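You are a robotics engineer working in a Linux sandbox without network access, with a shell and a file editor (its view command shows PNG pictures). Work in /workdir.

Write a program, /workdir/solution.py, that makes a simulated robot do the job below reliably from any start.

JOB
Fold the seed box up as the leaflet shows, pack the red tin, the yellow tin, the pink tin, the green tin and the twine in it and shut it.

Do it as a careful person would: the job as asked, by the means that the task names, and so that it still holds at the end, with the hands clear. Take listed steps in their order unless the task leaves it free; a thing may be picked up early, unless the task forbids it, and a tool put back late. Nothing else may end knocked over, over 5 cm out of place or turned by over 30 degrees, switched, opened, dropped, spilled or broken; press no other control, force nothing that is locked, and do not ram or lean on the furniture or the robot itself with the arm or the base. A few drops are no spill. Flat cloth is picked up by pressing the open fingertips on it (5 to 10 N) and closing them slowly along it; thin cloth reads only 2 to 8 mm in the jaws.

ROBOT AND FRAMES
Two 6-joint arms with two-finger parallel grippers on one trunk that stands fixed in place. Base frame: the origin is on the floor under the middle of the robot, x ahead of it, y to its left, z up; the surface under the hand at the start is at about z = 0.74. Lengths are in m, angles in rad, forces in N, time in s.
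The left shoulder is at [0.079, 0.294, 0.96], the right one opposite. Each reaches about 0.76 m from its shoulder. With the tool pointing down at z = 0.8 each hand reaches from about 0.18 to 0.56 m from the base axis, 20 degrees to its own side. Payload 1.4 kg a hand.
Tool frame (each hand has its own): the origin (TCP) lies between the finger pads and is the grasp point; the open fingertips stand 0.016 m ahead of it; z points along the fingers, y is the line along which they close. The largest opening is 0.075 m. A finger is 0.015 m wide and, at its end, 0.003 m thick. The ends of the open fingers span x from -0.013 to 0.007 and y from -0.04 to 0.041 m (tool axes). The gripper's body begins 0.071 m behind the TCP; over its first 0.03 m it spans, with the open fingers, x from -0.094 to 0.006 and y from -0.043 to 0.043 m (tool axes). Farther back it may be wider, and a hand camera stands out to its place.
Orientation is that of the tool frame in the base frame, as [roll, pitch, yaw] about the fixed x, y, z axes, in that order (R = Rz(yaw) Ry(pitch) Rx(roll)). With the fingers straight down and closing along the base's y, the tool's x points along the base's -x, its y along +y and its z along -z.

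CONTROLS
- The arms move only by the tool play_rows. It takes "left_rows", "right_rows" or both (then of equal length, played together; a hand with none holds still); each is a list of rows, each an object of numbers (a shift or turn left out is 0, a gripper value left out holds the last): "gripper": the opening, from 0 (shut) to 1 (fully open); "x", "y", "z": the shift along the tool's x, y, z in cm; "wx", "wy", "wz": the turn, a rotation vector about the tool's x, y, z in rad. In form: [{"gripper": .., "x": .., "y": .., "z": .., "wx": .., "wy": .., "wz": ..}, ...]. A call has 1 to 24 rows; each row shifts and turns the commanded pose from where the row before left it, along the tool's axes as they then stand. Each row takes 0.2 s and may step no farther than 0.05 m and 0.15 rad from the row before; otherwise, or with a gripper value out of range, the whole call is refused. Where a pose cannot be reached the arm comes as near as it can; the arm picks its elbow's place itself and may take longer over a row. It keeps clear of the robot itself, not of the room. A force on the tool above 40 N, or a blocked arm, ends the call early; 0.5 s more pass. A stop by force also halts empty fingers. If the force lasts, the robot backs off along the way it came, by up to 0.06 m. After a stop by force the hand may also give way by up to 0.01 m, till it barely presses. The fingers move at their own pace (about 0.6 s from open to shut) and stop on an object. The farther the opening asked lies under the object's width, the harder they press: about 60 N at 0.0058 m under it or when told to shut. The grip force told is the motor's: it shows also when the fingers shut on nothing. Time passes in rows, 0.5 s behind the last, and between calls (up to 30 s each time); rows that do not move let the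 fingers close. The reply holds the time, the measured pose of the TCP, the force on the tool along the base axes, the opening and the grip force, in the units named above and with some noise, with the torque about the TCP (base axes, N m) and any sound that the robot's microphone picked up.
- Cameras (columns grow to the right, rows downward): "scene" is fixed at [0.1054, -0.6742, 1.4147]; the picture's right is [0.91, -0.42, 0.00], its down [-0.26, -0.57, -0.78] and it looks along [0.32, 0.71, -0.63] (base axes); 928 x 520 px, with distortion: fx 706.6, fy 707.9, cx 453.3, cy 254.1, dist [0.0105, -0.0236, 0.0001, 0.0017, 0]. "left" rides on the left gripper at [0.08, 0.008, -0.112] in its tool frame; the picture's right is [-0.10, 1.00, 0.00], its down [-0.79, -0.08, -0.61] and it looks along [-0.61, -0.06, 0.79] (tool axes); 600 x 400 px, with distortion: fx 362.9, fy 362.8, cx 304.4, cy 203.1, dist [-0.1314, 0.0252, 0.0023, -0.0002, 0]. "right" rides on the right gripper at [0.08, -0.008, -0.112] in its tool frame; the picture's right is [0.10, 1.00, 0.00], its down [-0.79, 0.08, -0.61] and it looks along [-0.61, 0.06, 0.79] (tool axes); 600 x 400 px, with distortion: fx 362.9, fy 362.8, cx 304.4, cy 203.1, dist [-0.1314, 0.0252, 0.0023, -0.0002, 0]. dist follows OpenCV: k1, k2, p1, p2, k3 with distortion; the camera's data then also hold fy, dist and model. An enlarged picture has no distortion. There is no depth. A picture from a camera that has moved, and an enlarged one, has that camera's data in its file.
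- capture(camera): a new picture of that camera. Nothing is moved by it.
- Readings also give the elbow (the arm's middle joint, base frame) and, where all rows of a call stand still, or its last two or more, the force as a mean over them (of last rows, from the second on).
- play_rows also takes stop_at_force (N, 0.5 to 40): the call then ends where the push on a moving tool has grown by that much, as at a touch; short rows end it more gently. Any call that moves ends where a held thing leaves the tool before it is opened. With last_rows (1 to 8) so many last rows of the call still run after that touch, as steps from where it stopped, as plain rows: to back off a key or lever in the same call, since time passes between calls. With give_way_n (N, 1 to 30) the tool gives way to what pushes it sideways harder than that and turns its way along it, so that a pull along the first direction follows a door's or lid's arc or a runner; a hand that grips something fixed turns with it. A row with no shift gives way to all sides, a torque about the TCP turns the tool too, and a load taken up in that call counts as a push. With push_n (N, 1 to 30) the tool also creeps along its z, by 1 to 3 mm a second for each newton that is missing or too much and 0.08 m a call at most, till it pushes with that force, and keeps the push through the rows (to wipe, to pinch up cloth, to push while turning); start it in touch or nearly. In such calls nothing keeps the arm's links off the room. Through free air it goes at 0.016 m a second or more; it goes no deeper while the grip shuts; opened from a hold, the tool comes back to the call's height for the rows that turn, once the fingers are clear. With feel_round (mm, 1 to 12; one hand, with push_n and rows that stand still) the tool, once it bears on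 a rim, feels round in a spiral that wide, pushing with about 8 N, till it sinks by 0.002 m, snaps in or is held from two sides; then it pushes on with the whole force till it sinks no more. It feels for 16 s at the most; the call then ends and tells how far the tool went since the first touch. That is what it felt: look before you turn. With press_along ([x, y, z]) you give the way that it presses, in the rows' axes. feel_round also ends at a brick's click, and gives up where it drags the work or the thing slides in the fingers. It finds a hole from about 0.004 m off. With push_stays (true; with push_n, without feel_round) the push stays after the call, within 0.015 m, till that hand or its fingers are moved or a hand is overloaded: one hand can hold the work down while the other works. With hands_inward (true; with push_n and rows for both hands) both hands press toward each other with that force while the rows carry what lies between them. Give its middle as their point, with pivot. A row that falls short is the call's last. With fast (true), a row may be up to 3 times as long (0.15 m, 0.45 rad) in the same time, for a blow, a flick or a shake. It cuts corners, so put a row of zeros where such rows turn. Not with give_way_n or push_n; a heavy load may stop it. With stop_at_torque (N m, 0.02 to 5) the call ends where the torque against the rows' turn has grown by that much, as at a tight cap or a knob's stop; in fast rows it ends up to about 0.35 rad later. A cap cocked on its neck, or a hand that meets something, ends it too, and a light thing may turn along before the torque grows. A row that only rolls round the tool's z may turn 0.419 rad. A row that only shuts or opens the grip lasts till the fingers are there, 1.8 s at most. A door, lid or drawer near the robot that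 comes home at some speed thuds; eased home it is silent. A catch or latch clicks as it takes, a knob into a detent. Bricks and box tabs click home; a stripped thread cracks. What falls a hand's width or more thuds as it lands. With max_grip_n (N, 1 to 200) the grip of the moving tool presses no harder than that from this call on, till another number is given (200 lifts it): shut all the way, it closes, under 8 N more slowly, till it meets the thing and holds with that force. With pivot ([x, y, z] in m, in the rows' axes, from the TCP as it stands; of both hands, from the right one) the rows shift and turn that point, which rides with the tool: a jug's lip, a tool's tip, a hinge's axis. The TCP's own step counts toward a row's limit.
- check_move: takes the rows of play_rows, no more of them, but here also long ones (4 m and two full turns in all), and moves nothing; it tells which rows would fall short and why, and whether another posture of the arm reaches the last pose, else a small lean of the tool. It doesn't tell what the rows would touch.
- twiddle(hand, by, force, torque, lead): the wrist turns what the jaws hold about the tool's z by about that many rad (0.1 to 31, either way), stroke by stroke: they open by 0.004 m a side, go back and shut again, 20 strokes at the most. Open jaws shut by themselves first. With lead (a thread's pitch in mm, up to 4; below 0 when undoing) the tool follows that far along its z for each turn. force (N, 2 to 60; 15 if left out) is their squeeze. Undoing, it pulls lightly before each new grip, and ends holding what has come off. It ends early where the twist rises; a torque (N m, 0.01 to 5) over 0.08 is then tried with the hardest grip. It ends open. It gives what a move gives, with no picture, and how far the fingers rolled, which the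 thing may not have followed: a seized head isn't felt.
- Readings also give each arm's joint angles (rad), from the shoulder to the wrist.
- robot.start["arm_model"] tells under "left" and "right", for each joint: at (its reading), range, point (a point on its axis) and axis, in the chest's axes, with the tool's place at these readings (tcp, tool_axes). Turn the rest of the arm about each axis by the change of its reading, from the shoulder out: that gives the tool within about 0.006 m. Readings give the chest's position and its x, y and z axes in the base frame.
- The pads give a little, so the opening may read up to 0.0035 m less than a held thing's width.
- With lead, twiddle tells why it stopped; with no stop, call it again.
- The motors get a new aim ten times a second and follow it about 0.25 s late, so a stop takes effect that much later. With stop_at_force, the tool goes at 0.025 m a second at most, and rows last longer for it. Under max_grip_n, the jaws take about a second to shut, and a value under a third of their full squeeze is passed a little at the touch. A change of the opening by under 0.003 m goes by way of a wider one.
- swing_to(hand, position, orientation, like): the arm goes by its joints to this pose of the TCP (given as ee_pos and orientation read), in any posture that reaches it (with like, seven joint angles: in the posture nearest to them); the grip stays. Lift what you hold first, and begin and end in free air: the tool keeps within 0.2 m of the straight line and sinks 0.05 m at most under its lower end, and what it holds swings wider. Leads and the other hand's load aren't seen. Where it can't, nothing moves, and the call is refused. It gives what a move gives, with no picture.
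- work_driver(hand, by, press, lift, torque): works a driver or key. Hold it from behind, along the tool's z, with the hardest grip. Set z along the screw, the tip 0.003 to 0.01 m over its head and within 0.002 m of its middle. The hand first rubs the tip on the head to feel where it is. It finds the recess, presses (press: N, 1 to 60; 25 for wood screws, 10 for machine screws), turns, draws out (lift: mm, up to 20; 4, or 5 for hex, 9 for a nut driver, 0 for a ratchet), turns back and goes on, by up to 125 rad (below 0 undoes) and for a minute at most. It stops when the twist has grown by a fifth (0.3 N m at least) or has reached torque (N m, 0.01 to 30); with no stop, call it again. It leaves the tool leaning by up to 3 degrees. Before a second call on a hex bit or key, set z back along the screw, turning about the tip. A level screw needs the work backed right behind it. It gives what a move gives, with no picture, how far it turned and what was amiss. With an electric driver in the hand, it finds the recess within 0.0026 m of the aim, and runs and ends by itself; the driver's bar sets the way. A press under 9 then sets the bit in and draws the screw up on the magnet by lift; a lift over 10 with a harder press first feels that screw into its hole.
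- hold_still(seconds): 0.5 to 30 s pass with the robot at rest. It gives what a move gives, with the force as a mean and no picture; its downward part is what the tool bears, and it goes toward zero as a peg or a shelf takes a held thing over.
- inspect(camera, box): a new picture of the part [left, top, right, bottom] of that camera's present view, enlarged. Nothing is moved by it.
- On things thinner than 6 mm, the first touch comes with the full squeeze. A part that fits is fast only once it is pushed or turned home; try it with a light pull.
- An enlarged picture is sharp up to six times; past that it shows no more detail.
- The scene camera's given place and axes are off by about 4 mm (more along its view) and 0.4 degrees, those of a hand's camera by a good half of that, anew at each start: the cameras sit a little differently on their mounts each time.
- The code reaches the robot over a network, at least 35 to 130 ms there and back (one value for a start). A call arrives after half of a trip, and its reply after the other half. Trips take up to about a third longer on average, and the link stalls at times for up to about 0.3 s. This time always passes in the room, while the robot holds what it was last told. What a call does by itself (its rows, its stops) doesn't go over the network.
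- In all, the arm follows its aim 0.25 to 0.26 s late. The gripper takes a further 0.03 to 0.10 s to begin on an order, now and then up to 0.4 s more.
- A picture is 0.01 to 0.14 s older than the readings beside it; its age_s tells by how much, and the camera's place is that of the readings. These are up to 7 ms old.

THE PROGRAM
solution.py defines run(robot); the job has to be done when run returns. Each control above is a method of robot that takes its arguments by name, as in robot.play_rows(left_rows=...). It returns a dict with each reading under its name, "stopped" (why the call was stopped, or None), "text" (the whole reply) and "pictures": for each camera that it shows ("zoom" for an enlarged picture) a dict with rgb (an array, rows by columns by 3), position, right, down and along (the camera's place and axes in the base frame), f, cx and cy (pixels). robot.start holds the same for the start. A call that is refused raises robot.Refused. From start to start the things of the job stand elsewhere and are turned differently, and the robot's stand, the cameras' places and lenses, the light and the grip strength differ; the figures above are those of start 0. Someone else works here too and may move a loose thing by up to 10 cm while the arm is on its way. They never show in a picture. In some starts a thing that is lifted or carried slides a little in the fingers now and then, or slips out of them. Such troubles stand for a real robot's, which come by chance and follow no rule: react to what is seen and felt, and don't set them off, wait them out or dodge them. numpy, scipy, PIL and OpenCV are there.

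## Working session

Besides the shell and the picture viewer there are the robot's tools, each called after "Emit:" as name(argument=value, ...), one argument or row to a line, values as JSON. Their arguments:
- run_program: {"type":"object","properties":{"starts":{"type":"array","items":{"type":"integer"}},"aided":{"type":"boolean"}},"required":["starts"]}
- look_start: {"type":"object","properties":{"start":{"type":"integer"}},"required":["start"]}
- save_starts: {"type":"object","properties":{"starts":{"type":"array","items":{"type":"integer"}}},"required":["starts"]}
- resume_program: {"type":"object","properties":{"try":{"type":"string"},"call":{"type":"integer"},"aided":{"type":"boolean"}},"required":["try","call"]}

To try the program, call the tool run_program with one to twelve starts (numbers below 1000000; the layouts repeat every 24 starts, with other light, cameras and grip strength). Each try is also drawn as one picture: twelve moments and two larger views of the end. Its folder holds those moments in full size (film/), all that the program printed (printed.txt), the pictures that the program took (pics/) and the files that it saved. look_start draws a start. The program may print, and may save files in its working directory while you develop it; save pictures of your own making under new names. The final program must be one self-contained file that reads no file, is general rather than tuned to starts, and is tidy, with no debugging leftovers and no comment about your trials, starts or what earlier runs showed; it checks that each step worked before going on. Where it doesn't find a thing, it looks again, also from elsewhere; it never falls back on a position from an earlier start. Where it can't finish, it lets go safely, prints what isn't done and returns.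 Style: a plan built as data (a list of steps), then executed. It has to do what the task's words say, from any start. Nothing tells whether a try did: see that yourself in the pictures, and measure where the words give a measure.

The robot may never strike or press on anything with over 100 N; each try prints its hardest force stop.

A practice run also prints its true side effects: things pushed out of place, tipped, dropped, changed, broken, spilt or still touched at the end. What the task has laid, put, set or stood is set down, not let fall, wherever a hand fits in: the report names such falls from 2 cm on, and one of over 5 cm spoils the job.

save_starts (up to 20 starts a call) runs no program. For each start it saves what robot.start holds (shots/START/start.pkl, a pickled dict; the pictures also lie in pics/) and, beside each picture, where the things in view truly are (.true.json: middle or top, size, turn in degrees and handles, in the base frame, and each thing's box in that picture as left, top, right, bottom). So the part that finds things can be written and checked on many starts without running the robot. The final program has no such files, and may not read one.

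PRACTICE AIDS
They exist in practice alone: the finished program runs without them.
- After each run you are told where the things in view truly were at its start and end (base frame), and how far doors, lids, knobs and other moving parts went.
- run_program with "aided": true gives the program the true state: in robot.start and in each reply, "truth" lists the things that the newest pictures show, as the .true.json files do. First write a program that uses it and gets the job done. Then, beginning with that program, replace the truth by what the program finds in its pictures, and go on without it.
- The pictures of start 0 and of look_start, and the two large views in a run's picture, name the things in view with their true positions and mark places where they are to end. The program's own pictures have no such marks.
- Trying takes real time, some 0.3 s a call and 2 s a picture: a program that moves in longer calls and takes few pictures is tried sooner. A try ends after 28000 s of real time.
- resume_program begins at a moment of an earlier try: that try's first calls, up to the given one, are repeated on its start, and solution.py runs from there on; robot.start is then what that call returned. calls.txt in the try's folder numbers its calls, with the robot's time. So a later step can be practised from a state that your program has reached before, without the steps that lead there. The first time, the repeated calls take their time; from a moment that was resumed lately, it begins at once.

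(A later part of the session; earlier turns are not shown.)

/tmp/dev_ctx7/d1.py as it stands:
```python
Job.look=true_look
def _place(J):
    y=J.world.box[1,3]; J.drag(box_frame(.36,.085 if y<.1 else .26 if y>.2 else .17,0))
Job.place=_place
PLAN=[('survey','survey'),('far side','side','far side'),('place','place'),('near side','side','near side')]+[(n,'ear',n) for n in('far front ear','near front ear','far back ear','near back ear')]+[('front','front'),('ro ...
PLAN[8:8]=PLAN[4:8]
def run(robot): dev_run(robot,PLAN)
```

```bash
cd /workdir; ls; ls dev; wc -l dev/*.py solution.py; cat dev/mk; cat dev/lg
```

```text
__pycache__
dev
pics
runs
shots
solution.py
start0
box.py
cam.py
d1.py
d2.py
d3.py
dbg.py
dry.py
drysum.py
dv.py
eyes.py
fake.py
fakehook.py
flat.py
g1.py
goods.py
job.py
kin.py
lg
maps.pkl
mk
mon.py
mot.py
off.py
old
p1.py
p2.py
p3.py
p4.py
p5.py
plan.py
reg.py
scan.py
sub.py
track.py
tt.py
world.py
    62 dev/box.py
    34 dev/cam.py
     1 dev/d1.py
    39 dev/d2.py
     2 dev/d3.py
    79 dev/dbg.py
    19 dev/dry.py
    12 dev/drysum.py
    35 dev/dv.py
   174 dev/eyes.py
    29 dev/fake.py
    13 dev/fakehook.py
   150 dev/flat.py
    29 dev/g1.py
    81 dev/goods.py
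   719 dev/job.py
   127 dev/kin.py
     8 dev/mon.py
   241 dev/mot.py
     9 dev/off.py
    23 dev/p1.py
    26 dev/p2.py
    24 dev/p3.py
    44 dev/p4.py
    19 dev/p5.py
    13 dev/plan.py
    25 dev/reg.py
    25 dev/scan.py
     8 dev/sub.py
   240 dev/track.py
    11 dev/tt.py
   142 dev/world.py
  2089 solution.py
  4552 total
#!/bin/bash
cd /workdir/dev; for f in kin cam box mot world flat track goods eyes job plan dbg "$@"; do cat $f.py; echo; echo; done > ../solution.py; python3 -m py_compile ../solution.py
#!/bin/bash
# lg RUN starts... (F=pattern to start from, N=lines, A=1 all lines)
r=$1; shift; for s in "$@"; do echo "## $s"; sed -n "/${F:-.}/,\$p" /workdir/runs/${r}_start$s/log.txt | if [ -z "$A" ]; then grep -v "^\[.*| $\|^look $"; else cat; fi | cut -c1-200 | head -${N:-90}; done
```

```bash
cd /workdir; cat dev/plan.py dev/dbg.py dev/d1.py
```

```text
PLAN = [
    ('find the flat box and the goods', Job.survey),
    ('far side up', Job.side, 'far side'),
    ('slide the box to the working place', Job.place),
    ('near side up', Job.side, 'near side'),
    *[(name + ' in', Job.ear, name) for name in ('far front ear', 'near front ear', 'far back ear', 'near back ear')],
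    ('front wall up', Job.front),
    ('inner wall rolled over the ears', Job.roll),
    *[(name + ' up', Job.wing, name) for name in ('far wing', 'near wing')],
    ('lid flap up', Job.flap),
    *[('pack the ' + name, Job.pack, name) for name in GOODS],
    ('lid over and flap tucked in', Job.shut),
]
import pickle, time, builtins, os, glob, traceback
TRIES=3; DEV=True
_LOG=open('log.txt','w')
def print(*a,**k): builtins.print(*a,file=_LOG,flush=True)
np.set_printoptions(precision=1, suppress=True, linewidth=200)
TNAMES={'left side':'far side','right side':'near side','left front ear':'far front ear','left back ear':'far back ear','right front ear':'near front ear','right back ear':'near back ear','front wall':'front','wall top':'top','inner wall':'inner','back wall':'back','lid':'lid','lid flap':'flap','left lid wing':'far wing','right lid wing':'near wing'}
short=lambda n:n if ' ' not in n else ''.join(w[0] for w in n.split()).upper()
LAST={}; GAUGE=[np.eye(4)]
def true_folds(r): return {TNAMES[t['name'][9:]]:t['now'] for t in r.get('truth') or [] if t['name'].startswith('seed box') and t['name'][9:] in TNAMES}
def true_box(r):
    b={t['name']:t for t in r.get('truth') or []}.get('seed box')
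    return None if b is None else box_frame(b['centre'][0],b['centre'][1],np.radians(b['yaw']-180))
def tr(r):
    out=[]; T={t['name']:t for t in r.get('truth') or []}; b=T.get('seed box')
    if b:
        s=f"box {b['centre'][0]*1000:.0f} {b['centre'][1]*1000:.0f} {b['yaw']%360-180:.0f}"+(f" tilt {b['tilt']}" if b['tilt'] else '')
        if LAST.get('box')!=s: out.append(s); LAST['box']=s
    for n,a in true_folds(r).items():
        if abs(LAST.get(n,0)-a)>1.0: out.append(f"{short(n)}={a:.0f}"); LAST[n]=a
    for n in GOODS:
        if n in T:
            c=np.array(T[n]['centre'])*1000
            if n in LAST and np.abs(c-LAST[n]).max()>2.5: out.append(f"{n.split()[0]} {c.round().astype(int)}"+(f" tilt {T[n]['tilt']}" if T[n]['tilt']>3 else '')); LAST[n]=c
            LAST.setdefault(n,c)
    return ' '.join(out)
def rep(J,h,label=''):
    H=J.hands; B=J.world.box; a=H[h]; t=apply(inverse(B)@a.T,a.point)*1000; g=apply(inverse(B)@a.goal,a.point)*1000
    f=lambda v:' '.join(f'{x:.0f}' for x in v).replace('-0 ','0 ')
    print(f"[{H.reading['time_s']:.0f}]{label} {h[0].upper()} {f(t)} e {f(t-g)} w{a.width*1000:.1f}/{H.reading[h+'_finger_force']:.0f} n {f(B[:3,:3].T@a.needed())} |",tr(H.reading),*[l for l in H.reading['text'].split('\n') if 'click' in l or 'thud' in l])
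def keep(E,view,reply):
    E.reply=reply; v=copy.copy(view); n=len(glob.glob('v*.pkl'))
    pickle.dump(dict(view=vars(v),box=E.world.box,fold=dict(E.world.fold),true_box=true_box(reply),true_fold=true_folds(reply),truth=reply.get('truth'),time=E.hands.reading['time_s'],errors={h:E.hands[h].error for h in HANDS}),open(f'v{n:03}.pkl','wb'))
def report_survey(E,n):
    b=true_box(E.reply)
    if b is not None: GAUGE[0]=E.world.box@inverse(b); e=inverse(b)@E.world.box; print('survey',n,'shots; gauge',(1000*e[:2,3]).round(1),np.degrees(yaw_of(e)).round(1),tr(E.reply))
def report_look(E):
    r=E.reply; b=true_box(r); s=''
    if b is not None: e=inverse(GAUGE[0]@b)@E.world.box; s=f'err {1000*e[0,3]:.0f} {1000*e[1,3]:.0f} {np.degrees(yaw_of(e)):.0f}'
    print(f"look v{len(glob.glob('v*.pkl'))-1}",s,*[f'{short(n)}:{E.world.fold[n]:.0f}/{a:.0f}' for n,a in true_folds(r).items() if abs(E.world.fold[n]-a)>3.5],'|',tr(r))
def report_good(E,name,seen):
    t={t['name']:t for t in E.reply.get('truth') or []}.get(name)
    print(f"good v{len(glob.glob('v*.pkl'))-1}",name,seen and round(float(seen[1]),2),t and seen and (1000*(seen[0]-apply(GAUGE[0],t['centre']))[:2]).round(),'|',tr(E.reply))
def snap(J,r=0.22,c=(0,0,0.03)):
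    v=SCENE[0]; p=apply(J.world.box,c); u=v.project(p); k=r*v.f[0]/np.linalg.norm(p-v.T[:3,3])
    try: J.robot.inspect(camera='scene',box=[int(max(0,u[0]-k)),int(max(0,u[1]-k*.56)),int(min(927,u[0]+k)),int(min(519,u[1]+k*.56))])
    except Exception: pass
SCENE=[]
class Counted:
    def __init__(s,robot,n=0): s.r=robot; s.n=n; s.start=robot.start; s.Refused=robot.Refused
    def __getattr__(s,k):
        def f(**a): s.n+=1; return getattr(s.r,k)(**a)
        return f
def dev_run(robot,plan,until=99):
    here=os.path.basename(os.getcwd()); st=here.split('start')[-1]; first=0; t=robot.start['time_s']; R=Counted(robot)
    if t>0:
        def key(p): return abs(float(p.split('_')[-1][:-4])-t)
        best=min(sorted(glob.glob(f'/workdir/runs/*_start{st}/ck_*.pkl'))[::-1],key=key); c=pickle.load(open(best,'rb')); print('resume',best,t)
        R.start=c['start']; R.n=c['n']; J=Job(R); first=c['step']; GAUGE[0]=c['gauge']
        for h in HANDS: vars(J.hands[h]).update(c['arms'][h])
        vars(J.world).update(c['world']); J.world.clutter=J.world.clutter.astype(np.float32); vars(J).update(c['job']); J.hands.take(robot.start)
    else: J=Job(R)
    SCENE.append(View(R.start['pictures']['scene']))
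    for k,(title,step,*args) in enumerate(plan):
        if k<first or k>=until: continue
        print('==',k,title); t0=time.process_time(); fails=0; attempt=0
        while fails<TRIES:
            try:
                attempt+=1
                if attempt>1: J.recover()
                step(J,*args); break
            except (Trouble,robot.Refused) as e:
                fails+=0.5 if isinstance(e,Moved) else 1; print('TROUBLE',traceback.extract_tb(e.__traceback__)[1:4].__repr__().replace('FrameSummary file ','').replace(os.getcwd(),'').replace('solution.py, line ','').replace('/','')[-120:],str(e)[:200],'|',tr(J.hands.reading)); snap(J)
            except Exception: print('TROUBLE',traceback.format_exc()[-700:]); return
        else: print('GIVEN UP'); return
        J.hands.take(R.hold_still(seconds=0.5))
        job={k:v for k,v in vars(J).items() if k not in('robot','hands','world','router','eyes')}
        pickle.dump(dict(start=R.start,n=R.n,step=k+1,gauge=GAUGE[0],arms={h:vars(J.hands[h]) for h in HANDS},world={**vars(J.world),'clutter':J.world.clutter.astype(np.float16)},job=job),open(f"ck_{k+1}_{J.hands.reading['time_s']}.pkl",'wb'))
        print(f"-- call {R.n} t {J.hands.reading['time_s']:.0f} cpu {time.process_time()-t0:.0f}")
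    if until>len(plan): J.router.go(left=None,right=None); snap(J,0.16); print('DONE')
def run(robot): dev_run(robot,PLAN)
```

Emit:
run_program(
  starts=[0,1,2,4,5,6,8,11],
  aided=true,
)

```text
start 0: the program ran to its end; ended at 1215 s after 624 calls; force stops 0; side effects: yellow tin was let fall 4 cm into its place; picture: runs/056_start0/film.png
truly, at the start (base frame, m): seed box middle [0.29, 0.097, 0.741], turned 173.0 degrees; red tin middle [0.596, 0.084, 0.755], turned -31.0 degrees; seed box inside top [0.29, 0.095, 0.743], turned 173.0 degrees; yellow tin middle [0.595, 0.018, 0.755], turned -14.0 degrees; pink tin middle [0.593, -0.048, 0.755], turned 3.0 degrees; green tin middle [0.592, -0.114, 0.755], turned 20.0 degrees; twine middle [0.59, -0.18, 0.756], turned -91.0 degrees; hand towel middle [0.34, -0.266, 0.76]; seed box front wall middle [0.303, 0.198, 0.741], turned to -0.0 degrees (shut 90.0, open 0.0); seed box wall top middle [0.307, 0.227, 0.741], turned to 0.0 degrees (shut 90.0, open 0.0); seed box left lid wing middle [0.374, -0.118, 0.741], turned to 0.0 degrees (shut 90.0, open 0.0); seed box inner wall middle [0.311, 0.255, 0.741], turned to 0.0 degrees (shut 90.0, open 0.0); seed box left front ear middle [0.424, 0.183, 0.741], turned to -0.0 degrees (shut 90.0, open 0.0); seed box lid flap middle [0.252, -0.192, 0.741], turned to 0.0 degrees (shut 90.0, open 0.0); seed box lid middle [0.264, -0.101, 0.741], turned to -0.0 degrees (shut 90.0, open 0.0); seed box left side middle [0.411, 0.081, 0.741], turned to -0.0 degrees (shut 90.0, open 0.0)
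truly, at the end (base frame, m): seed box middle [0.369, 0.148, 0.741], turned -175.0 degrees; red tin middle [0.418, 0.173, 0.753], turned -28.0 degrees; seed box inside top [0.369, 0.146, 0.743], turned -175.0 degrees; yellow tin middle [0.318, 0.109, 0.753], turned 45.0 degrees; pink tin middle [0.314, 0.161, 0.753], turned 83.0 degrees; green tin middle [0.423, 0.131, 0.753], turned 27.0 degrees; twine middle [0.584, -0.181, 0.756], turned -93.0 degrees; seed box left back ear middle [0.444, 0.081, 0.767], turned to 88.8 degrees (shut 90.0, open 0.0); seed box left side middle [0.466, 0.157, 0.767], turned to 89.1 degrees (shut 90.0, open 0.0); seed box left front ear middle [0.43, 0.227, 0.767], turned to 89.6 degrees (shut 90.0, open 0.0); seed box wall top middle [0.362, 0.221, 0.793], turned to 87.8 degrees (shut 90.0, open 0.0); seed box inner wall middle [0.363, 0.217, 0.768], turned to 91.4 degrees (shut 90.0, open 0.0); seed box back wall middle [0.378, 0.046, 0.744], turned to 6.3 degrees (shut 90.0, open 0.0); seed box front wall middle [0.362, 0.225, 0.767], turned to 89.4 degrees (shut 90.0, open 0.0); seed box right back ear middle [0.307, 0.068, 0.767], turned to 88.2 degrees (shut 90.0, open 0.0); seed box right side middle [0.272, 0.139, 0.767], turned to 89.1 degrees (shut 90.0, open 0.0)
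truly, parts that move: seed box front wall turns from 90 (shut) to 0 (open) degrees: -0 at the start, -0.1 to 91.9 on the way, 89.4 at the end; seed box wall top turns from 90 (shut) to 0 (open) degrees: 0 at the start, -0.8 to 88.4 on the way, 87.8 at the end; seed box left lid wing turns from 90 (shut) to 0 (open) degrees: 0 at the start, 0 to 172 on the way, 102.5 at the end; seed box inner wall turns from 90 (shut) to 0 (open) degrees: 0 at the start, -0.5 to 122.4 on the way, 91.4 at the end; seed box left front ear turns from 90 (shut) to 0 (open) degrees: -0 at the start, -1.4 to 152.2 on the way, 89.6 at the end; seed box lid flap turns from 90 (shut) to 0 (open) degrees: 0 at the start, 0 to 112.3 on the way, 63.1 at the end; seed box lid turns from 90 (shut) to 0 (open) degrees: -0 at the start, -0.2 to 37.9 on the way, 15.6 at the end; seed box left side turns from 90 (shut) to 0 (open) degrees: -0 at the start, -0 to 135 on the way, 89.1 at the end

start 1: the program ran to its end; ended at 275 s after 155 calls; force stops 0; side effects: none; picture: runs/056_start1/film.png
truly, at the start (base frame, m): seed box middle [0.329, 0.241, 0.741], turned 154.0 degrees; red tin middle [0.625, 0.259, 0.755], turned -33.0 degrees; seed box inside top [0.328, 0.239, 0.743], turned 154.0 degrees; yellow tin middle [0.622, 0.194, 0.755], turned -16.0 degrees; pink tin middle [0.619, 0.128, 0.755], turned 1.0 degrees; green tin middle [0.615, 0.062, 0.755], turned 18.0 degrees; twine middle [0.612, -0.004, 0.756], turned -93.0 degrees; red sock middle [0.264, -0.369, 0.767]; dark wooden tray middle [0.328, -0.365, 0.76], turned -90.0 degrees; red sock middle [0.397, -0.365, 0.765]; seed box back wall middle [0.283, 0.149, 0.741], turned to -0.0 degrees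 (shut 90.0, open 0.0); seed box right side middle [0.219, 0.295, 0.741], turned to 0.0 degrees (shut 90.0, open 0.0); seed box front wall middle [0.374, 0.332, 0.741], turned to -0.0 degrees (shut 90.0, open 0.0); seed box left side middle [0.438, 0.186, 0.741], turned to 0.0 degrees (shut 90.0, open 0.0); seed box wall top middle [0.387, 0.358, 0.741], turned to -0.0 degrees (shut 90.0, open 0.0); seed box right front ear middle [0.265, 0.387, 0.741], turned to -0.0 degrees (shut 90.0, open 0.0)
truly, at the end (base frame, m): seed box middle [0.356, 0.242, 0.741], turned -179.0 degrees; red tin middle [0.625, 0.259, 0.755], turned -33.0 degrees; seed box inside top [0.356, 0.24, 0.743], turned -179.0 degrees; yellow tin middle [0.622, 0.194, 0.755], turned -16.0 degrees; pink tin middle [0.619, 0.128, 0.755], turned 1.0 degrees; green tin middle [0.615, 0.062, 0.755], turned 18.0 degrees; twine middle [0.612, -0.004, 0.756], turned -93.0 degrees; seed box right side middle [0.234, 0.241, 0.744], turned to 6.3 degrees (shut 90.0, open 0.0); seed box right front ear middle [0.233, 0.343, 0.744], turned to 0.1 degrees (shut 90.0, open 0.0); seed box right back ear middle [0.235, 0.139, 0.744], turned to 0.1 degrees (shut 90.0, open 0.0); seed box front wall middle [0.354, 0.344, 0.742], turned to 0.2 degrees (shut 90.0, open 0.0); seed box wall top middle [0.354, 0.373, 0.742], turned to -0.0 degrees (shut 90.0, open 0.0); seed box back wall middle [0.357, 0.14, 0.742], turned to 0.0 degrees (shut 90.0, open 0.0); seed box inner wall middle [0.354, 0.402, 0.742], turned to -0.0 degrees (shut 90.0, open 0.0); seed box left side middle [0.457, 0.243, 0.767], turned to 78.8 degrees (shut 90.0, open 0.0); seed box right lid wing middle [0.246, 0.038, 0.742], turned to 0.1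 degrees (shut 90.0, open 0.0)
truly, parts that move: seed box back wall turns from 90 (shut) to 0 (open) degrees: -0 at the start, -0.1 to 0.1 on the way, 0 at the end; seed box right side turns from 90 (shut) to 0 (open) degrees: 0 at the start, 0 to 6.3 on the way, 6.3 at the end; seed box front wall turns from 90 (shut) to 0 (open) degrees: -0 at the start, -0 to 0.2 on the way, 0.2 at the end; seed box left side turns from 90 (shut) to 0 (open) degrees: 0 at the start, 0 to 135.6 on the way, 78.8 at the end; seed box wall top turns from 90 (shut) to 0 (open) degrees: -0 at the start, -0 to -0 on the way, -0 at the end; seed box right front ear turns from 90 (shut) to 0 (open) degrees: -0 at the start, -0 to 0.2 on the way, 0.1 at the end; seed box lid turns from 90 (shut) to 0 (open) degrees: -0 at the start, -0.1 to -0 on the way, -0.1 at the end; seed box left lid wing turns from 90 (shut) to 0 (open) degrees: 0 at the start, 0 to 0 on the way, 0 at the end

start 2: the program ran to its end; ended at 345 s after 168 calls; force stops 0; side effects: swap box is still touched; picture: runs/056_start2/film.png
truly, at the start (base frame, m): seed box middle [0.314, 0.003, 0.741], turned 151.0 degrees; red tin middle [0.561, -0.179, 0.755], turned 127.0 degrees; seed box inside top [0.313, 0.002, 0.743], turned 151.0 degrees; yellow tin middle [0.587, -0.118, 0.755], turned 144.0 degrees; pink tin middle [0.613, -0.057, 0.755], turned 161.0 degrees; green tin middle [0.638, 0.004, 0.755], turned 178.0 degrees; twine middle [0.664, 0.065, 0.756], turned 67.0 degrees; seed box left lid wing middle [0.312, -0.228, 0.741], turned to 0.0 degrees (shut 90.0, open 0.0); seed box front wall middle [0.364, 0.093, 0.741], turned to -0.0 degrees (shut 90.0, open 0.0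); seed box wall top middle [0.378, 0.118, 0.741], turned to -0.0 degrees (shut 90.0, open 0.0); seed box left back ear middle [0.371, -0.145, 0.741], turned to 0.0 degrees (shut 90.0, open 0.0); seed box right front ear middle [0.257, 0.152, 0.741], turned to -0.0 degrees (shut 90.0, open 0.0); seed box inner wall middle [0.392, 0.143, 0.741], turned to -0.0 degrees (shut 90.0, open 0.0); seed box right side middle [0.207, 0.063, 0.741], turned to 0.0 degrees (shut 90.0, open 0.0); seed box lid middle [0.216, -0.171, 0.741], turned to -0.0 degrees (shut 90.0, open 0.0); seed box back wall middle [0.264, -0.086, 0.741], turned to -0.0 degrees (shut 90.0, open 0.0)
truly, at the end (base frame, m): seed box middle [0.352, 0.05, 0.741], turned -178.0 degrees; red tin middle [0.561, -0.179, 0.755], turned 127.0 degrees; seed box inside top [0.352, 0.048, 0.743], turned -178.0 degrees; yellow tin middle [0.587, -0.118, 0.755], turned 144.0 degrees; pink tin middle [0.613, -0.057, 0.755], turned 161.0 degrees; green tin middle [0.638, 0.004, 0.755], turned 178.0 degrees; twine middle [0.664, 0.065, 0.756], turned 67.0 degrees; seed box front wall middle [0.349, 0.152, 0.742], turned to 0.1 degrees (shut 90.0, open 0.0); seed box right side middle [0.23, 0.046, 0.742], turned to 0.0 degrees (shut 90.0, open 0.0); seed box wall top middle [0.348, 0.181, 0.742], turned to -0.0 degrees (shut 90.0, open 0.0); seed box right back ear middle [0.233, -0.056, 0.742], turned to 0.0 degrees (shut 90.0, open 0.0); seed box inner wall middle [0.347, 0.209, 0.742], turned to -0.0 degrees (shut 90.0, open 0.0); seed box left front ear middle [0.45, 0.155, 0.766], turned to -0.9 degrees (shut 90.0, open 0.0); seed box right front ear middle [0.227, 0.148, 0.742], turned to 0.1 degrees (shut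 90.0, open 0.0); seed box left side middle [0.453, 0.053, 0.767], turned to 79.4 degrees (shut 90.0, open 0.0); seed box back wall middle [0.355, -0.052, 0.741], turned to 0.0 degrees (shut 90.0, open 0.0)
truly, parts that move: seed box left lid wing turns from 90 (shut) to 0 (open) degrees: 0 at the start, 0 to 0.1 on the way, 0.1 at the end; seed box front wall turns from 90 (shut) to 0 (open) degrees: -0 at the start, -0 to 0.1 on the way, 0.1 at the end; seed box wall top turns from 90 (shut) to 0 (open) degrees: -0 at the start, -0 to -0 on the way, -0 at the end; seed box left back ear turns from 90 (shut) to 0 (open) degrees: 0 at the start, -0.9 to 0.1 on the way, -0.9 at the end; seed box right front ear turns from 90 (shut) to 0 (open) degrees: -0 at the start, -0 to 0.1 on the way, 0.1 at the end; seed box inner wall turns from 90 (shut) to 0 (open) degrees: -0 at the start, -0 to -0 on the way, -0 at the end; seed box right side turns from 90 (shut) to 0 (open) degrees: 0 at the start, 0 to 0 on the way, 0 at the end; seed box lid turns from 90 (shut) to 0 (open) degrees: -0 at the start, -0.1 to -0 on the way, -0 at the end

start 4: the program ran to its end; ended at 254 s after 138 calls; force stops 0; side effects: none; picture: runs/056_start4/film.png
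truly, at the start (base frame, m): seed box middle [0.357, 0.262, 0.741], turned -179.0 degrees; red tin middle [0.573, 0.266, 0.755], turned -26.0 degrees; seed box inside top [0.358, 0.26, 0.743], turned -179.0 degrees; yellow tin middle [0.578, 0.2, 0.755], turned -9.0 degrees; pink tin middle [0.583, 0.134, 0.755], turned 8.0 degrees; green tin middle [0.588, 0.068, 0.755], turned 25.0 degrees; twine middle [0.593, 0.003, 0.756], turned -86.0 degrees; red sock middle [0.264, -0.369, 0.767]; dark wooden tray middle [0.328, -0.365, 0.76], turned -90.0 degrees; red sock middle [0.397, -0.365, 0.765]; seed box front wall middle [0.355, 0.364, 0.741], turned to -0.0 degrees (shut 90.0, open 0.0); hand towel middle [0.34, -0.166, 0.76]; seed box right side middle [0.235, 0.259, 0.741], turned to 0.0 degrees (shut 90.0, open 0.0); seed box wall top middle [0.354, 0.393, 0.741], turned to -0.0 degrees (shut 90.0, open 0.0); seed box back wall middle [0.36, 0.16, 0.741], turned to -0.0 degrees (shut 90.0, open 0.0); seed box right front ear middle [0.233, 0.361, 0.741], turned to -0.0 degrees (shut 90.0, open 0.0)
truly, at the end (base frame, m): seed box middle [0.352, 0.246, 0.741], turned -178.0 degrees; red tin middle [0.573, 0.266, 0.755], turned -26.0 degrees; seed box inside top [0.353, 0.244, 0.743], turned -178.0 degrees; yellow tin middle [0.578, 0.2, 0.755], turned -9.0 degrees; pink tin middle [0.583, 0.134, 0.755], turned 8.0 degrees; green tin middle [0.588, 0.068, 0.755], turned 25.0 degrees; twine middle [0.593, 0.003, 0.756], turned -86.0 degrees; seed box right side middle [0.23, 0.242, 0.742], turned to 0.1 degrees (shut 90.0, open 0.0); seed box right front ear middle [0.227, 0.344, 0.742], turned to 0.0 degrees (shut 90.0, open 0.0); seed box right back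 ear middle [0.234, 0.14, 0.742], turned to 0.1 degrees (shut 90.0, open 0.0); seed box front wall middle [0.349, 0.348, 0.742], turned to 0.1 degrees (shut 90.0, open 0.0); seed box back wall middle [0.356, 0.144, 0.742], turned to 0.0 degrees (shut 90.0, open 0.0); seed box wall top middle [0.348, 0.377, 0.742], turned to -0.0 degrees (shut 90.0, open 0.0); seed box inner wall middle [0.347, 0.405, 0.742], turned to -0.0 degrees (shut 90.0, open 0.0); seed box left side middle [0.454, 0.25, 0.767], turned to 78.8 degrees (shut 90.0, open 0.0); seed box right lid wing middle [0.248, 0.04, 0.742], turned to 0.0 degrees (shut 90.0, open 0.0)
truly, parts that move: seed box front wall turns from 90 (shut) to 0 (open) degrees: -0 at the start, -0 to 0.2 on the way, 0.1 at the end; seed box right side turns from 90 (shut) to 0 (open) degrees: 0 at the start, 0 to 0.1 on the way, 0.1 at the end; seed box wall top turns from 90 (shut) to 0 (open) degrees: -0 at the start, -0 to -0 on the way, -0 at the end; seed box back wall turns from 90 (shut) to 0 (open) degrees: -0 at the start, -0 to 0.1 on the way, 0 at the end; seed box right front ear turns from 90 (shut) to 0 (open) degrees: -0 at the start, -0 to -0 on the way, 0 at the end; seed box right lid wing turns from 90 (shut) to 0 (open) degrees: 0 at the start, 0 to 0 on the way, 0 at the end; seed box right back ear turns from 90 (shut) to 0 (open) degrees: 0 at the start, 0 to 0.1 on the way, 0.1 at the end; seed box lid turns from 90 (shut) to 0 (open) degrees: 0 at the start, -0.1 to 0 on the way, -0 at the end

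start 5: the program ran to its end; ended at 951 s after 447 calls; force stops 0; side effects: swap box is still touched; swap box roll is still touched; picture: runs/056_start5/film.png
truly, at the start (base frame, m): seed box middle [0.358, 0.067, 0.741], turned 172.0 degrees; red tin middle [0.574, -0.141, 0.755], turned 143.0 degrees; seed box inside top [0.357, 0.065, 0.743], turned 172.0 degrees; yellow tin middle [0.582, -0.076, 0.755], turned 160.0 degrees; pink tin middle [0.59, -0.01, 0.755], turned 177.0 degrees; green tin middle [0.598, 0.055, 0.755], turned -166.0 degrees; twine middle [0.606, 0.121, 0.756], turned 83.0 degrees; seed box front wall middle [0.371, 0.168, 0.741], turned to -0.0 degrees (shut 90.0, open 0.0); seed box wall top middle [0.375, 0.197, 0.741], turned to -0.0 degrees (shut 90.0, open 0.0); seed box inner wall middle [0.379, 0.225, 0.741], turned to -0.0 degrees (shut 90.0, open 0.0); seed box right front ear middle [0.25, 0.185, 0.741], turned to -0.0 degrees (shut 90.0, open 0.0); red sock middle [0.314, -0.519, 0.767]; seed box left front ear middle [0.492, 0.153, 0.741], turned to -0.0 degrees (shut 90.0, open 0.0); seed box right side middle [0.237, 0.083, 0.741], turned to 0.0 degrees (shut 90.0, open 0.0); dark wooden tray middle [0.378, -0.515, 0.76], turned -90.0 degrees; seed box left side middle [0.479, 0.051, 0.741], turned to 0.0 degrees (shut 90.0, open 0.0)
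truly, at the end (base frame, m): seed box middle [0.373, 0.097, 0.741], turned -179.0 degrees; red tin middle [0.574, -0.141, 0.755], turned 143.0 degrees; seed box inside top [0.373, 0.096, 0.743], turned -179.0 degrees; yellow tin middle [0.582, -0.076, 0.755], turned 160.0 degrees; pink tin middle [0.59, -0.01, 0.755], turned 177.0 degrees; green tin middle [0.598, 0.055, 0.755], turned -166.0 degrees; twine middle [0.606, 0.121, 0.756], turned 83.0 degrees; seed box right front ear middle [0.304, 0.17, 0.767], turned to 89.7 degrees (shut 90.0, open 0.0); seed box wall top middle [0.372, 0.17, 0.792], turned to 92.4 degrees (shut 90.0, open 0.0); seed box front wall middle [0.372, 0.174, 0.767], turned to 90.1 degrees (shut 90.0, open 0.0); seed box inner wall middle [0.372, 0.167, 0.767], turned to 87.6 degrees (shut 90.0, open 0.0); seed box back wall middle [0.374, -0.005, 0.741], turned to 0.1 degrees (shut 90.0, open 0.0); seed box left back ear middle [0.442, 0.024, 0.767], turned to 88.6 degrees (shut 90.0, open 0.0); seed box right back ear middle [0.305, 0.023, 0.767], turned to 88.5 degrees (shut 90.0, open 0.0); seed box right side middle [0.276, 0.096, 0.767], turned to 89.6 degrees (shut 90.0, open 0.0); seed box left side middle [0.469, 0.099, 0.767], turned to 89.6 degrees (shut 90.0, open 0.0)
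truly, parts that move: seed box front wall turns from 90 (shut) to 0 (open) degrees: -0 at the start, -0.1 to 92.6 on the way, 90.1 at the end; seed box wall top turns from 90 (shut) to 0 (open) degrees: -0 at the start, -0.9 to 94.7 on the way, 92.4 at the end; seed box inner wall turns from 90 (shut) to 0 (open) degrees: -0 at the start, -0.5 to 124.8 on the way, 87.6 at the end; seed box right front ear turns from 90 (shut) to 0 (open) degrees: -0 at the start, -1.3 to 151.5 on the way, 89.7 at the end; seed box left front ear turns from 90 (shut) to 0 (open) degrees: -0 at the start, -0.2 to 151.5 on the way, 89.6 at the end; seed box right side turns from 90 (shut) to 0 (open) degrees: 0 at the start, 0 to 134.9 on the way, 89.6 at the end; seed box left side turns from 90 (shut) to 0 (open) degrees: 0 at the start, 0 to 134.3 on the way, 89.6 at the end; seed box right back ear turns from 90 (shut) to 0 (open) degrees: 0 at the start, -1.3 to 151.4 on the way, 88.5 at the end

start 6: the program ran to its end; ended at 458 s after 242 calls; force stops 0; side effects: swap box is still touched; picture: runs/056_start6/film.png
truly, at the start (base frame, m): seed box middle [0.344, 0.137, 0.741], turned 157.0 degrees; red tin middle [0.546, -0.117, 0.755], turned 145.0 degrees; seed box inside top [0.343, 0.136, 0.743], turned 157.0 degrees; yellow tin middle [0.552, -0.052, 0.755], turned 162.0 degrees; pink tin middle [0.557, 0.014, 0.755], turned 179.0 degrees; green tin middle [0.563, 0.08, 0.755], turned -164.0 degrees; twine middle [0.569, 0.146, 0.756], turned 85.0 degrees; seed box left lid wing middle [0.366, -0.093, 0.741], turned to 0.0 degrees (shut 90.0, open 0.0); seed box lid middle [0.265, -0.046, 0.741], turned to 0.0 degrees (shut 90.0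, open 0.0); seed box lid flap middle [0.228, -0.131, 0.741], turned to 0.0 degrees (shut 90.0, open 0.0); hand towel middle [0.34, -0.267, 0.76]; seed box left back ear middle [0.416, -0.005, 0.741], turned to 0.0 degrees (shut 90.0, open 0.0); seed box back wall middle [0.303, 0.043, 0.741], turned to -0.0 degrees (shut 90.0, open 0.0); seed box right side middle [0.232, 0.186, 0.741], turned to 0.0 degrees (shut 90.0, open 0.0); seed box right lid wing middle [0.161, -0.004, 0.741], turned to 0.0 degrees (shut 90.0, open 0.0); seed box front wall middle [0.385, 0.231, 0.741], turned to -0.0 degrees (shut 90.0, open 0.0)
truly, at the end (base frame, m): seed box middle [0.347, 0.138, 0.741], turned 178.0 degrees; red tin middle [0.546, -0.117, 0.755], turned 145.0 degrees; seed box inside top [0.347, 0.136, 0.743], turned 178.0 degrees; yellow tin middle [0.552, -0.052, 0.755], turned 162.0 degrees; pink tin middle [0.557, 0.014, 0.755], turned 179.0 degrees; green tin middle [0.563, 0.08, 0.755], turned -164.0 degrees; twine middle [0.569, 0.146, 0.756], turned 85.0 degrees; seed box back wall middle [0.344, 0.036, 0.741], turned to 0.1 degrees (shut 90.0, open 0.0); seed box right side middle [0.225, 0.141, 0.742], turned to 0.1 degrees (shut 90.0, open 0.0); seed box left back ear middle [0.446, 0.034, 0.766], turned to -0.1 degrees (shut 90.0, open 0.0); seed box left side middle [0.448, 0.135, 0.767], turned to 78.8 degrees (shut 90.0, open 0.0); seed box right front ear middle [0.228, 0.244, 0.742], turned to 0.1 degrees (shut 90.0, open 0.0); seed box right back ear middle [0.222, 0.04, 0.742], turned to 0.2 degrees (shut 90.0, open 0.0); seed box lid middle [0.341, -0.061, 0.742], turned to -0.0 degrees (shut 90.0, open 0.0); seed box front wall middle [0.35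, 0.24, 0.742], turned to 0.0 degrees (shut 90.0, open 0.0); seed box wall top middle [0.351, 0.269, 0.742], turned to -0.0 degrees (shut 90.0, open 0.0)
truly, parts that move: seed box left lid wing turns from 90 (shut) to 0 (open) degrees: 0 at the start, 0 to 0 on the way, 0 at the end; seed box lid turns from 90 (shut) to 0 (open) degrees: 0 at the start, -0.1 to 0 on the way, -0 at the end; seed box lid flap turns from 90 (shut) to 0 (open) degrees: 0 at the start, 0 to 0 on the way, 0 at the end; seed box left back ear turns from 90 (shut) to 0 (open) degrees: 0 at the start, -0.1 to 0.1 on the way, -0.1 at the end; seed box back wall turns from 90 (shut) to 0 (open) degrees: -0 at the start, -0.1 to 0.1 on the way, 0.1 at the end; seed box right side turns from 90 (shut) to 0 (open) degrees: 0 at the start, 0 to 0.1 on the way, 0.1 at the end; seed box right lid wing turns from 90 (shut) to 0 (open) degrees: 0 at the start, 0 to 0 on the way, 0 at the end; seed box front wall turns from 90 (shut) to 0 (open) degrees: -0 at the start, -0 to 0.1 on the way, 0 at the end

start 8: the program ran to its end; ended at 1199 s after 611 calls; force stops 0; side effects: swap box is still touched; swap box inner is still touched; swap box left front ear is still touched; picture: runs/056_start8/film.png
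truly, at the start (base frame, m): seed box middle [0.339, 0.122, 0.741], turned -162.0 degrees; red tin middle [0.652, 0.096, 0.755], turned -32.0 degrees; seed box inside top [0.339, 0.12, 0.743], turned -162.0 degrees; yellow tin middle [0.649, 0.03, 0.755], turned -15.0 degrees; pink tin middle [0.647, -0.036, 0.755], turned 2.0 degrees; green tin middle [0.644, -0.102, 0.755], turned 19.0 degrees; twine middle [0.642, -0.168, 0.756], turned -92.0 degrees; seed box front wall middle [0.306, 0.219, 0.741], turned to -0.0 degrees (shut 90.0, open 0.0); seed box wall top middle [0.297, 0.246, 0.741], turned to -0.0 degrees (shut 90.0, open 0.0); seed box inner wall middle [0.288, 0.273, 0.741], turned to -0.0 degrees (shut 90.0, open 0.0); seed box left front ear middle [0.422, 0.258, 0.741], turned to -0.0 degrees (shut 90.0, open 0.0); seed box left side middle [0.455, 0.161, 0.741], turned to 0.0 degrees (shut 90.0, open 0.0); red sock middle [0.314, -0.519, 0.767]; seed box right front ear middle [0.191, 0.18, 0.741], turned to -0.0 degrees (shut 90.0, open 0.0); seed box right side middle [0.223, 0.083, 0.741], turned to -0.0 degrees (shut 90.0, open 0.0); seed box back wall middle [0.371, 0.025, 0.741], turned to -0.0 degrees (shut 90.0, open 0.0)
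truly, at the end (base frame, m): seed box middle [0.372, 0.064, 0.741], turned -179.0 degrees; red tin middle [0.652, 0.096, 0.755], turned -32.0 degrees; seed box inside top [0.372, 0.063, 0.743], turned -179.0 degrees; yellow tin middle [0.649, 0.03, 0.755], turned -15.0 degrees; pink tin middle [0.647, -0.036, 0.755], turned 2.0 degrees; green tin middle [0.644, -0.102, 0.755], turned 19.0 degrees; twine middle [0.642, -0.168, 0.756], turned -92.0 degrees; seed box inner wall middle [0.371, 0.188, 0.764], turned to 115.0 degrees (shut 90.0, open 0.0); seed box wall top middle [0.371, 0.196, 0.741], turned to 1.1 degrees (shut 90.0, open 0.0); seed box right front ear middle [0.297, 0.149, 0.771], turned to 66.3 degrees (shut 90.0, open 0.0); seed box front wall middle [0.371, 0.167, 0.741], turned to -0.2 degrees (shut 90.0, open 0.0); seed box right side middle [0.272, 0.063, 0.767], turned to 80.7 degrees (shut 90.0, open 0.0); seed box right back ear middle [0.3, -0.011, 0.771], turned to 87.5 degrees (shut 90.0, open 0.0); seed box back wall middle [0.373, -0.038, 0.741], turned to 0.0 degrees (shut 90.0, open 0.0); seed box left front ear middle [0.446, 0.136, 0.773], turned to 95.0 degrees (shut 90.0, open 0.0); seed box left back ear middle [0.448, -0.009, 0.773], turned to 88.1 degrees (shut 90.0, open 0.0)
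truly, parts that move: seed box front wall turns from 90 (shut) to 0 (open) degrees: -0 at the start, -0.2 to 93.3 on the way, -0.2 at the end; seed box wall top turns from 90 (shut) to 0 (open) degrees: -0 at the start, -0.9 to 76.2 on the way, 1.1 at the end; seed box inner wall turns from 90 (shut) to 0 (open) degrees: -0 at the start, -0.5 to 124.6 on the way, 115 at the end; seed box left front ear turns from 90 (shut) to 0 (open) degrees: -0 at the start, -0 to 151.7 on the way, 95 at the end; seed box left side turns from 90 (shut) to 0 (open) degrees: 0 at the start, 0 to 130.4 on the way, 76.3 at the end; seed box right front ear turns from 90 (shut) to 0 (open) degrees: -0 at the start, -3.9 to 151.8 on the way, 66.3 at the end; seed box right side turns from 90 (shut) to 0 (open) degrees: -0 at the start, -0 to 136.5 on the way, 80.7 at the end; seed box back wall turns from 90 (shut) to 0 (open) degrees: -0 at the start, -1.6 to 2.8 on the way, 0 at the end

start 11: the program ran to its end; ended at 389 s after 210 calls; force stops 0; side effects: swap box is still touched; picture: runs/056_start11/film.png
truly, at the start (base frame, m): seed box middle [0.331, 0.062, 0.741], turned 150.0 degrees; red tin middle [0.638, 0.037, 0.755], turned -47.0 degrees; seed box inside top [0.33, 0.06, 0.743], turned 150.0 degrees; yellow tin middle [0.619, -0.026, 0.755], turned -30.0 degrees; pink tin middle [0.6, -0.089, 0.755], turned -13.0 degrees; green tin middle [0.581, -0.152, 0.755], turned 4.0 degrees; twine middle [0.561, -0.215, 0.756], turned -107.0 degrees; seed box left lid wing middle [0.326, -0.169, 0.741], turned to 0.0 degrees (shut 90.0, open 0.0); seed box left back ear middle [0.385, -0.087, 0.741], turned to 0.0 degrees (shut 90.0, open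 0.0); seed box lid middle [0.231, -0.111, 0.741], turned to -0.0 degrees (shut 90.0, open 0.0); seed box front wall middle [0.382, 0.15, 0.741], turned to -0.0 degrees (shut 90.0, open 0.0); seed box right side middle [0.225, 0.123, 0.741], turned to 0.0 degrees (shut 90.0, open 0.0); seed box back wall middle [0.279, -0.027, 0.741], turned to -0.0 degrees (shut 90.0, open 0.0); seed box right front ear middle [0.276, 0.212, 0.741], turned to -0.0 degrees (shut 90.0, open 0.0); seed box lid flap middle [0.184, -0.191, 0.741], turned to 0.0 degrees (shut 90.0, open 0.0); hand towel middle [0.34, -0.367, 0.76]
truly, at the end (base frame, m): seed box middle [0.358, 0.059, 0.741], turned -175.0 degrees; red tin middle [0.638, 0.037, 0.755], turned -47.0 degrees; seed box inside top [0.358, 0.057, 0.743], turned -175.0 degrees; yellow tin middle [0.619, -0.026, 0.755], turned -30.0 degrees; pink tin middle [0.6, -0.089, 0.755], turned -13.0 degrees; green tin middle [0.581, -0.152, 0.755], turned 4.0 degrees; twine middle [0.561, -0.215, 0.756], turned -107.0 degrees; seed box right side middle [0.236, 0.048, 0.741], turned to 0.1 degrees (shut 90.0, open 0.0); seed box back wall middle [0.366, -0.043, 0.741], turned to 0.1 degrees (shut 90.0, open 0.0); seed box right front ear middle [0.227, 0.15, 0.742], turned to 0.6 degrees (shut 90.0, open 0.0); seed box right back ear middle [0.245, -0.053, 0.742], turned to 0.1 degrees (shut 90.0, open 0.0); seed box lid middle [0.375, -0.14, 0.742], turned to -0.0 degrees (shut 90.0, open 0.0); seed box left back ear middle [0.467, -0.034, 0.766], turned to -0.6 degrees (shut 90.0, open 0.0); seed box front wall middle [0.349, 0.161, 0.742], turned to 0.6 degrees (shut 90.0, open 0.0); seed box left side middle [0.459, 0.067, 0.767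], turned to 79.3 degrees (shut 90.0, open 0.0); seed box right lid wing middle [0.264, -0.153, 0.742], turned to 0.0 degrees (shut 90.0, open 0.0)
truly, parts that move: seed box left lid wing turns from 90 (shut) to 0 (open) degrees: 0 at the start, 0 to 0 on the way, 0 at the end; seed box left back ear turns from 90 (shut) to 0 (open) degrees: 0 at the start, -0.6 to 0.1 on the way, -0.6 at the end; seed box lid turns from 90 (shut) to 0 (open) degrees: -0 at the start, -0.1 to -0 on the way, -0 at the end; seed box front wall turns from 90 (shut) to 0 (open) degrees: -0 at the start, -0 to 0.6 on the way, 0.6 at the end; seed box right side turns from 90 (shut) to 0 (open) degrees: 0 at the start, 0 to 0.1 on the way, 0.1 at the end; seed box back wall turns from 90 (shut) to 0 (open) degrees: -0 at the start, -0 to 0.1 on the way, 0.1 at the end; seed box right front ear turns from 90 (shut) to 0 (open) degrees: -0 at the start, -0 to 0.6 on the way, 0.6 at the end; seed box lid flap turns from 90 (shut) to 0 (open) degrees: 0 at the start, 0 to 0.1 on the way, 0.1 at the end
```

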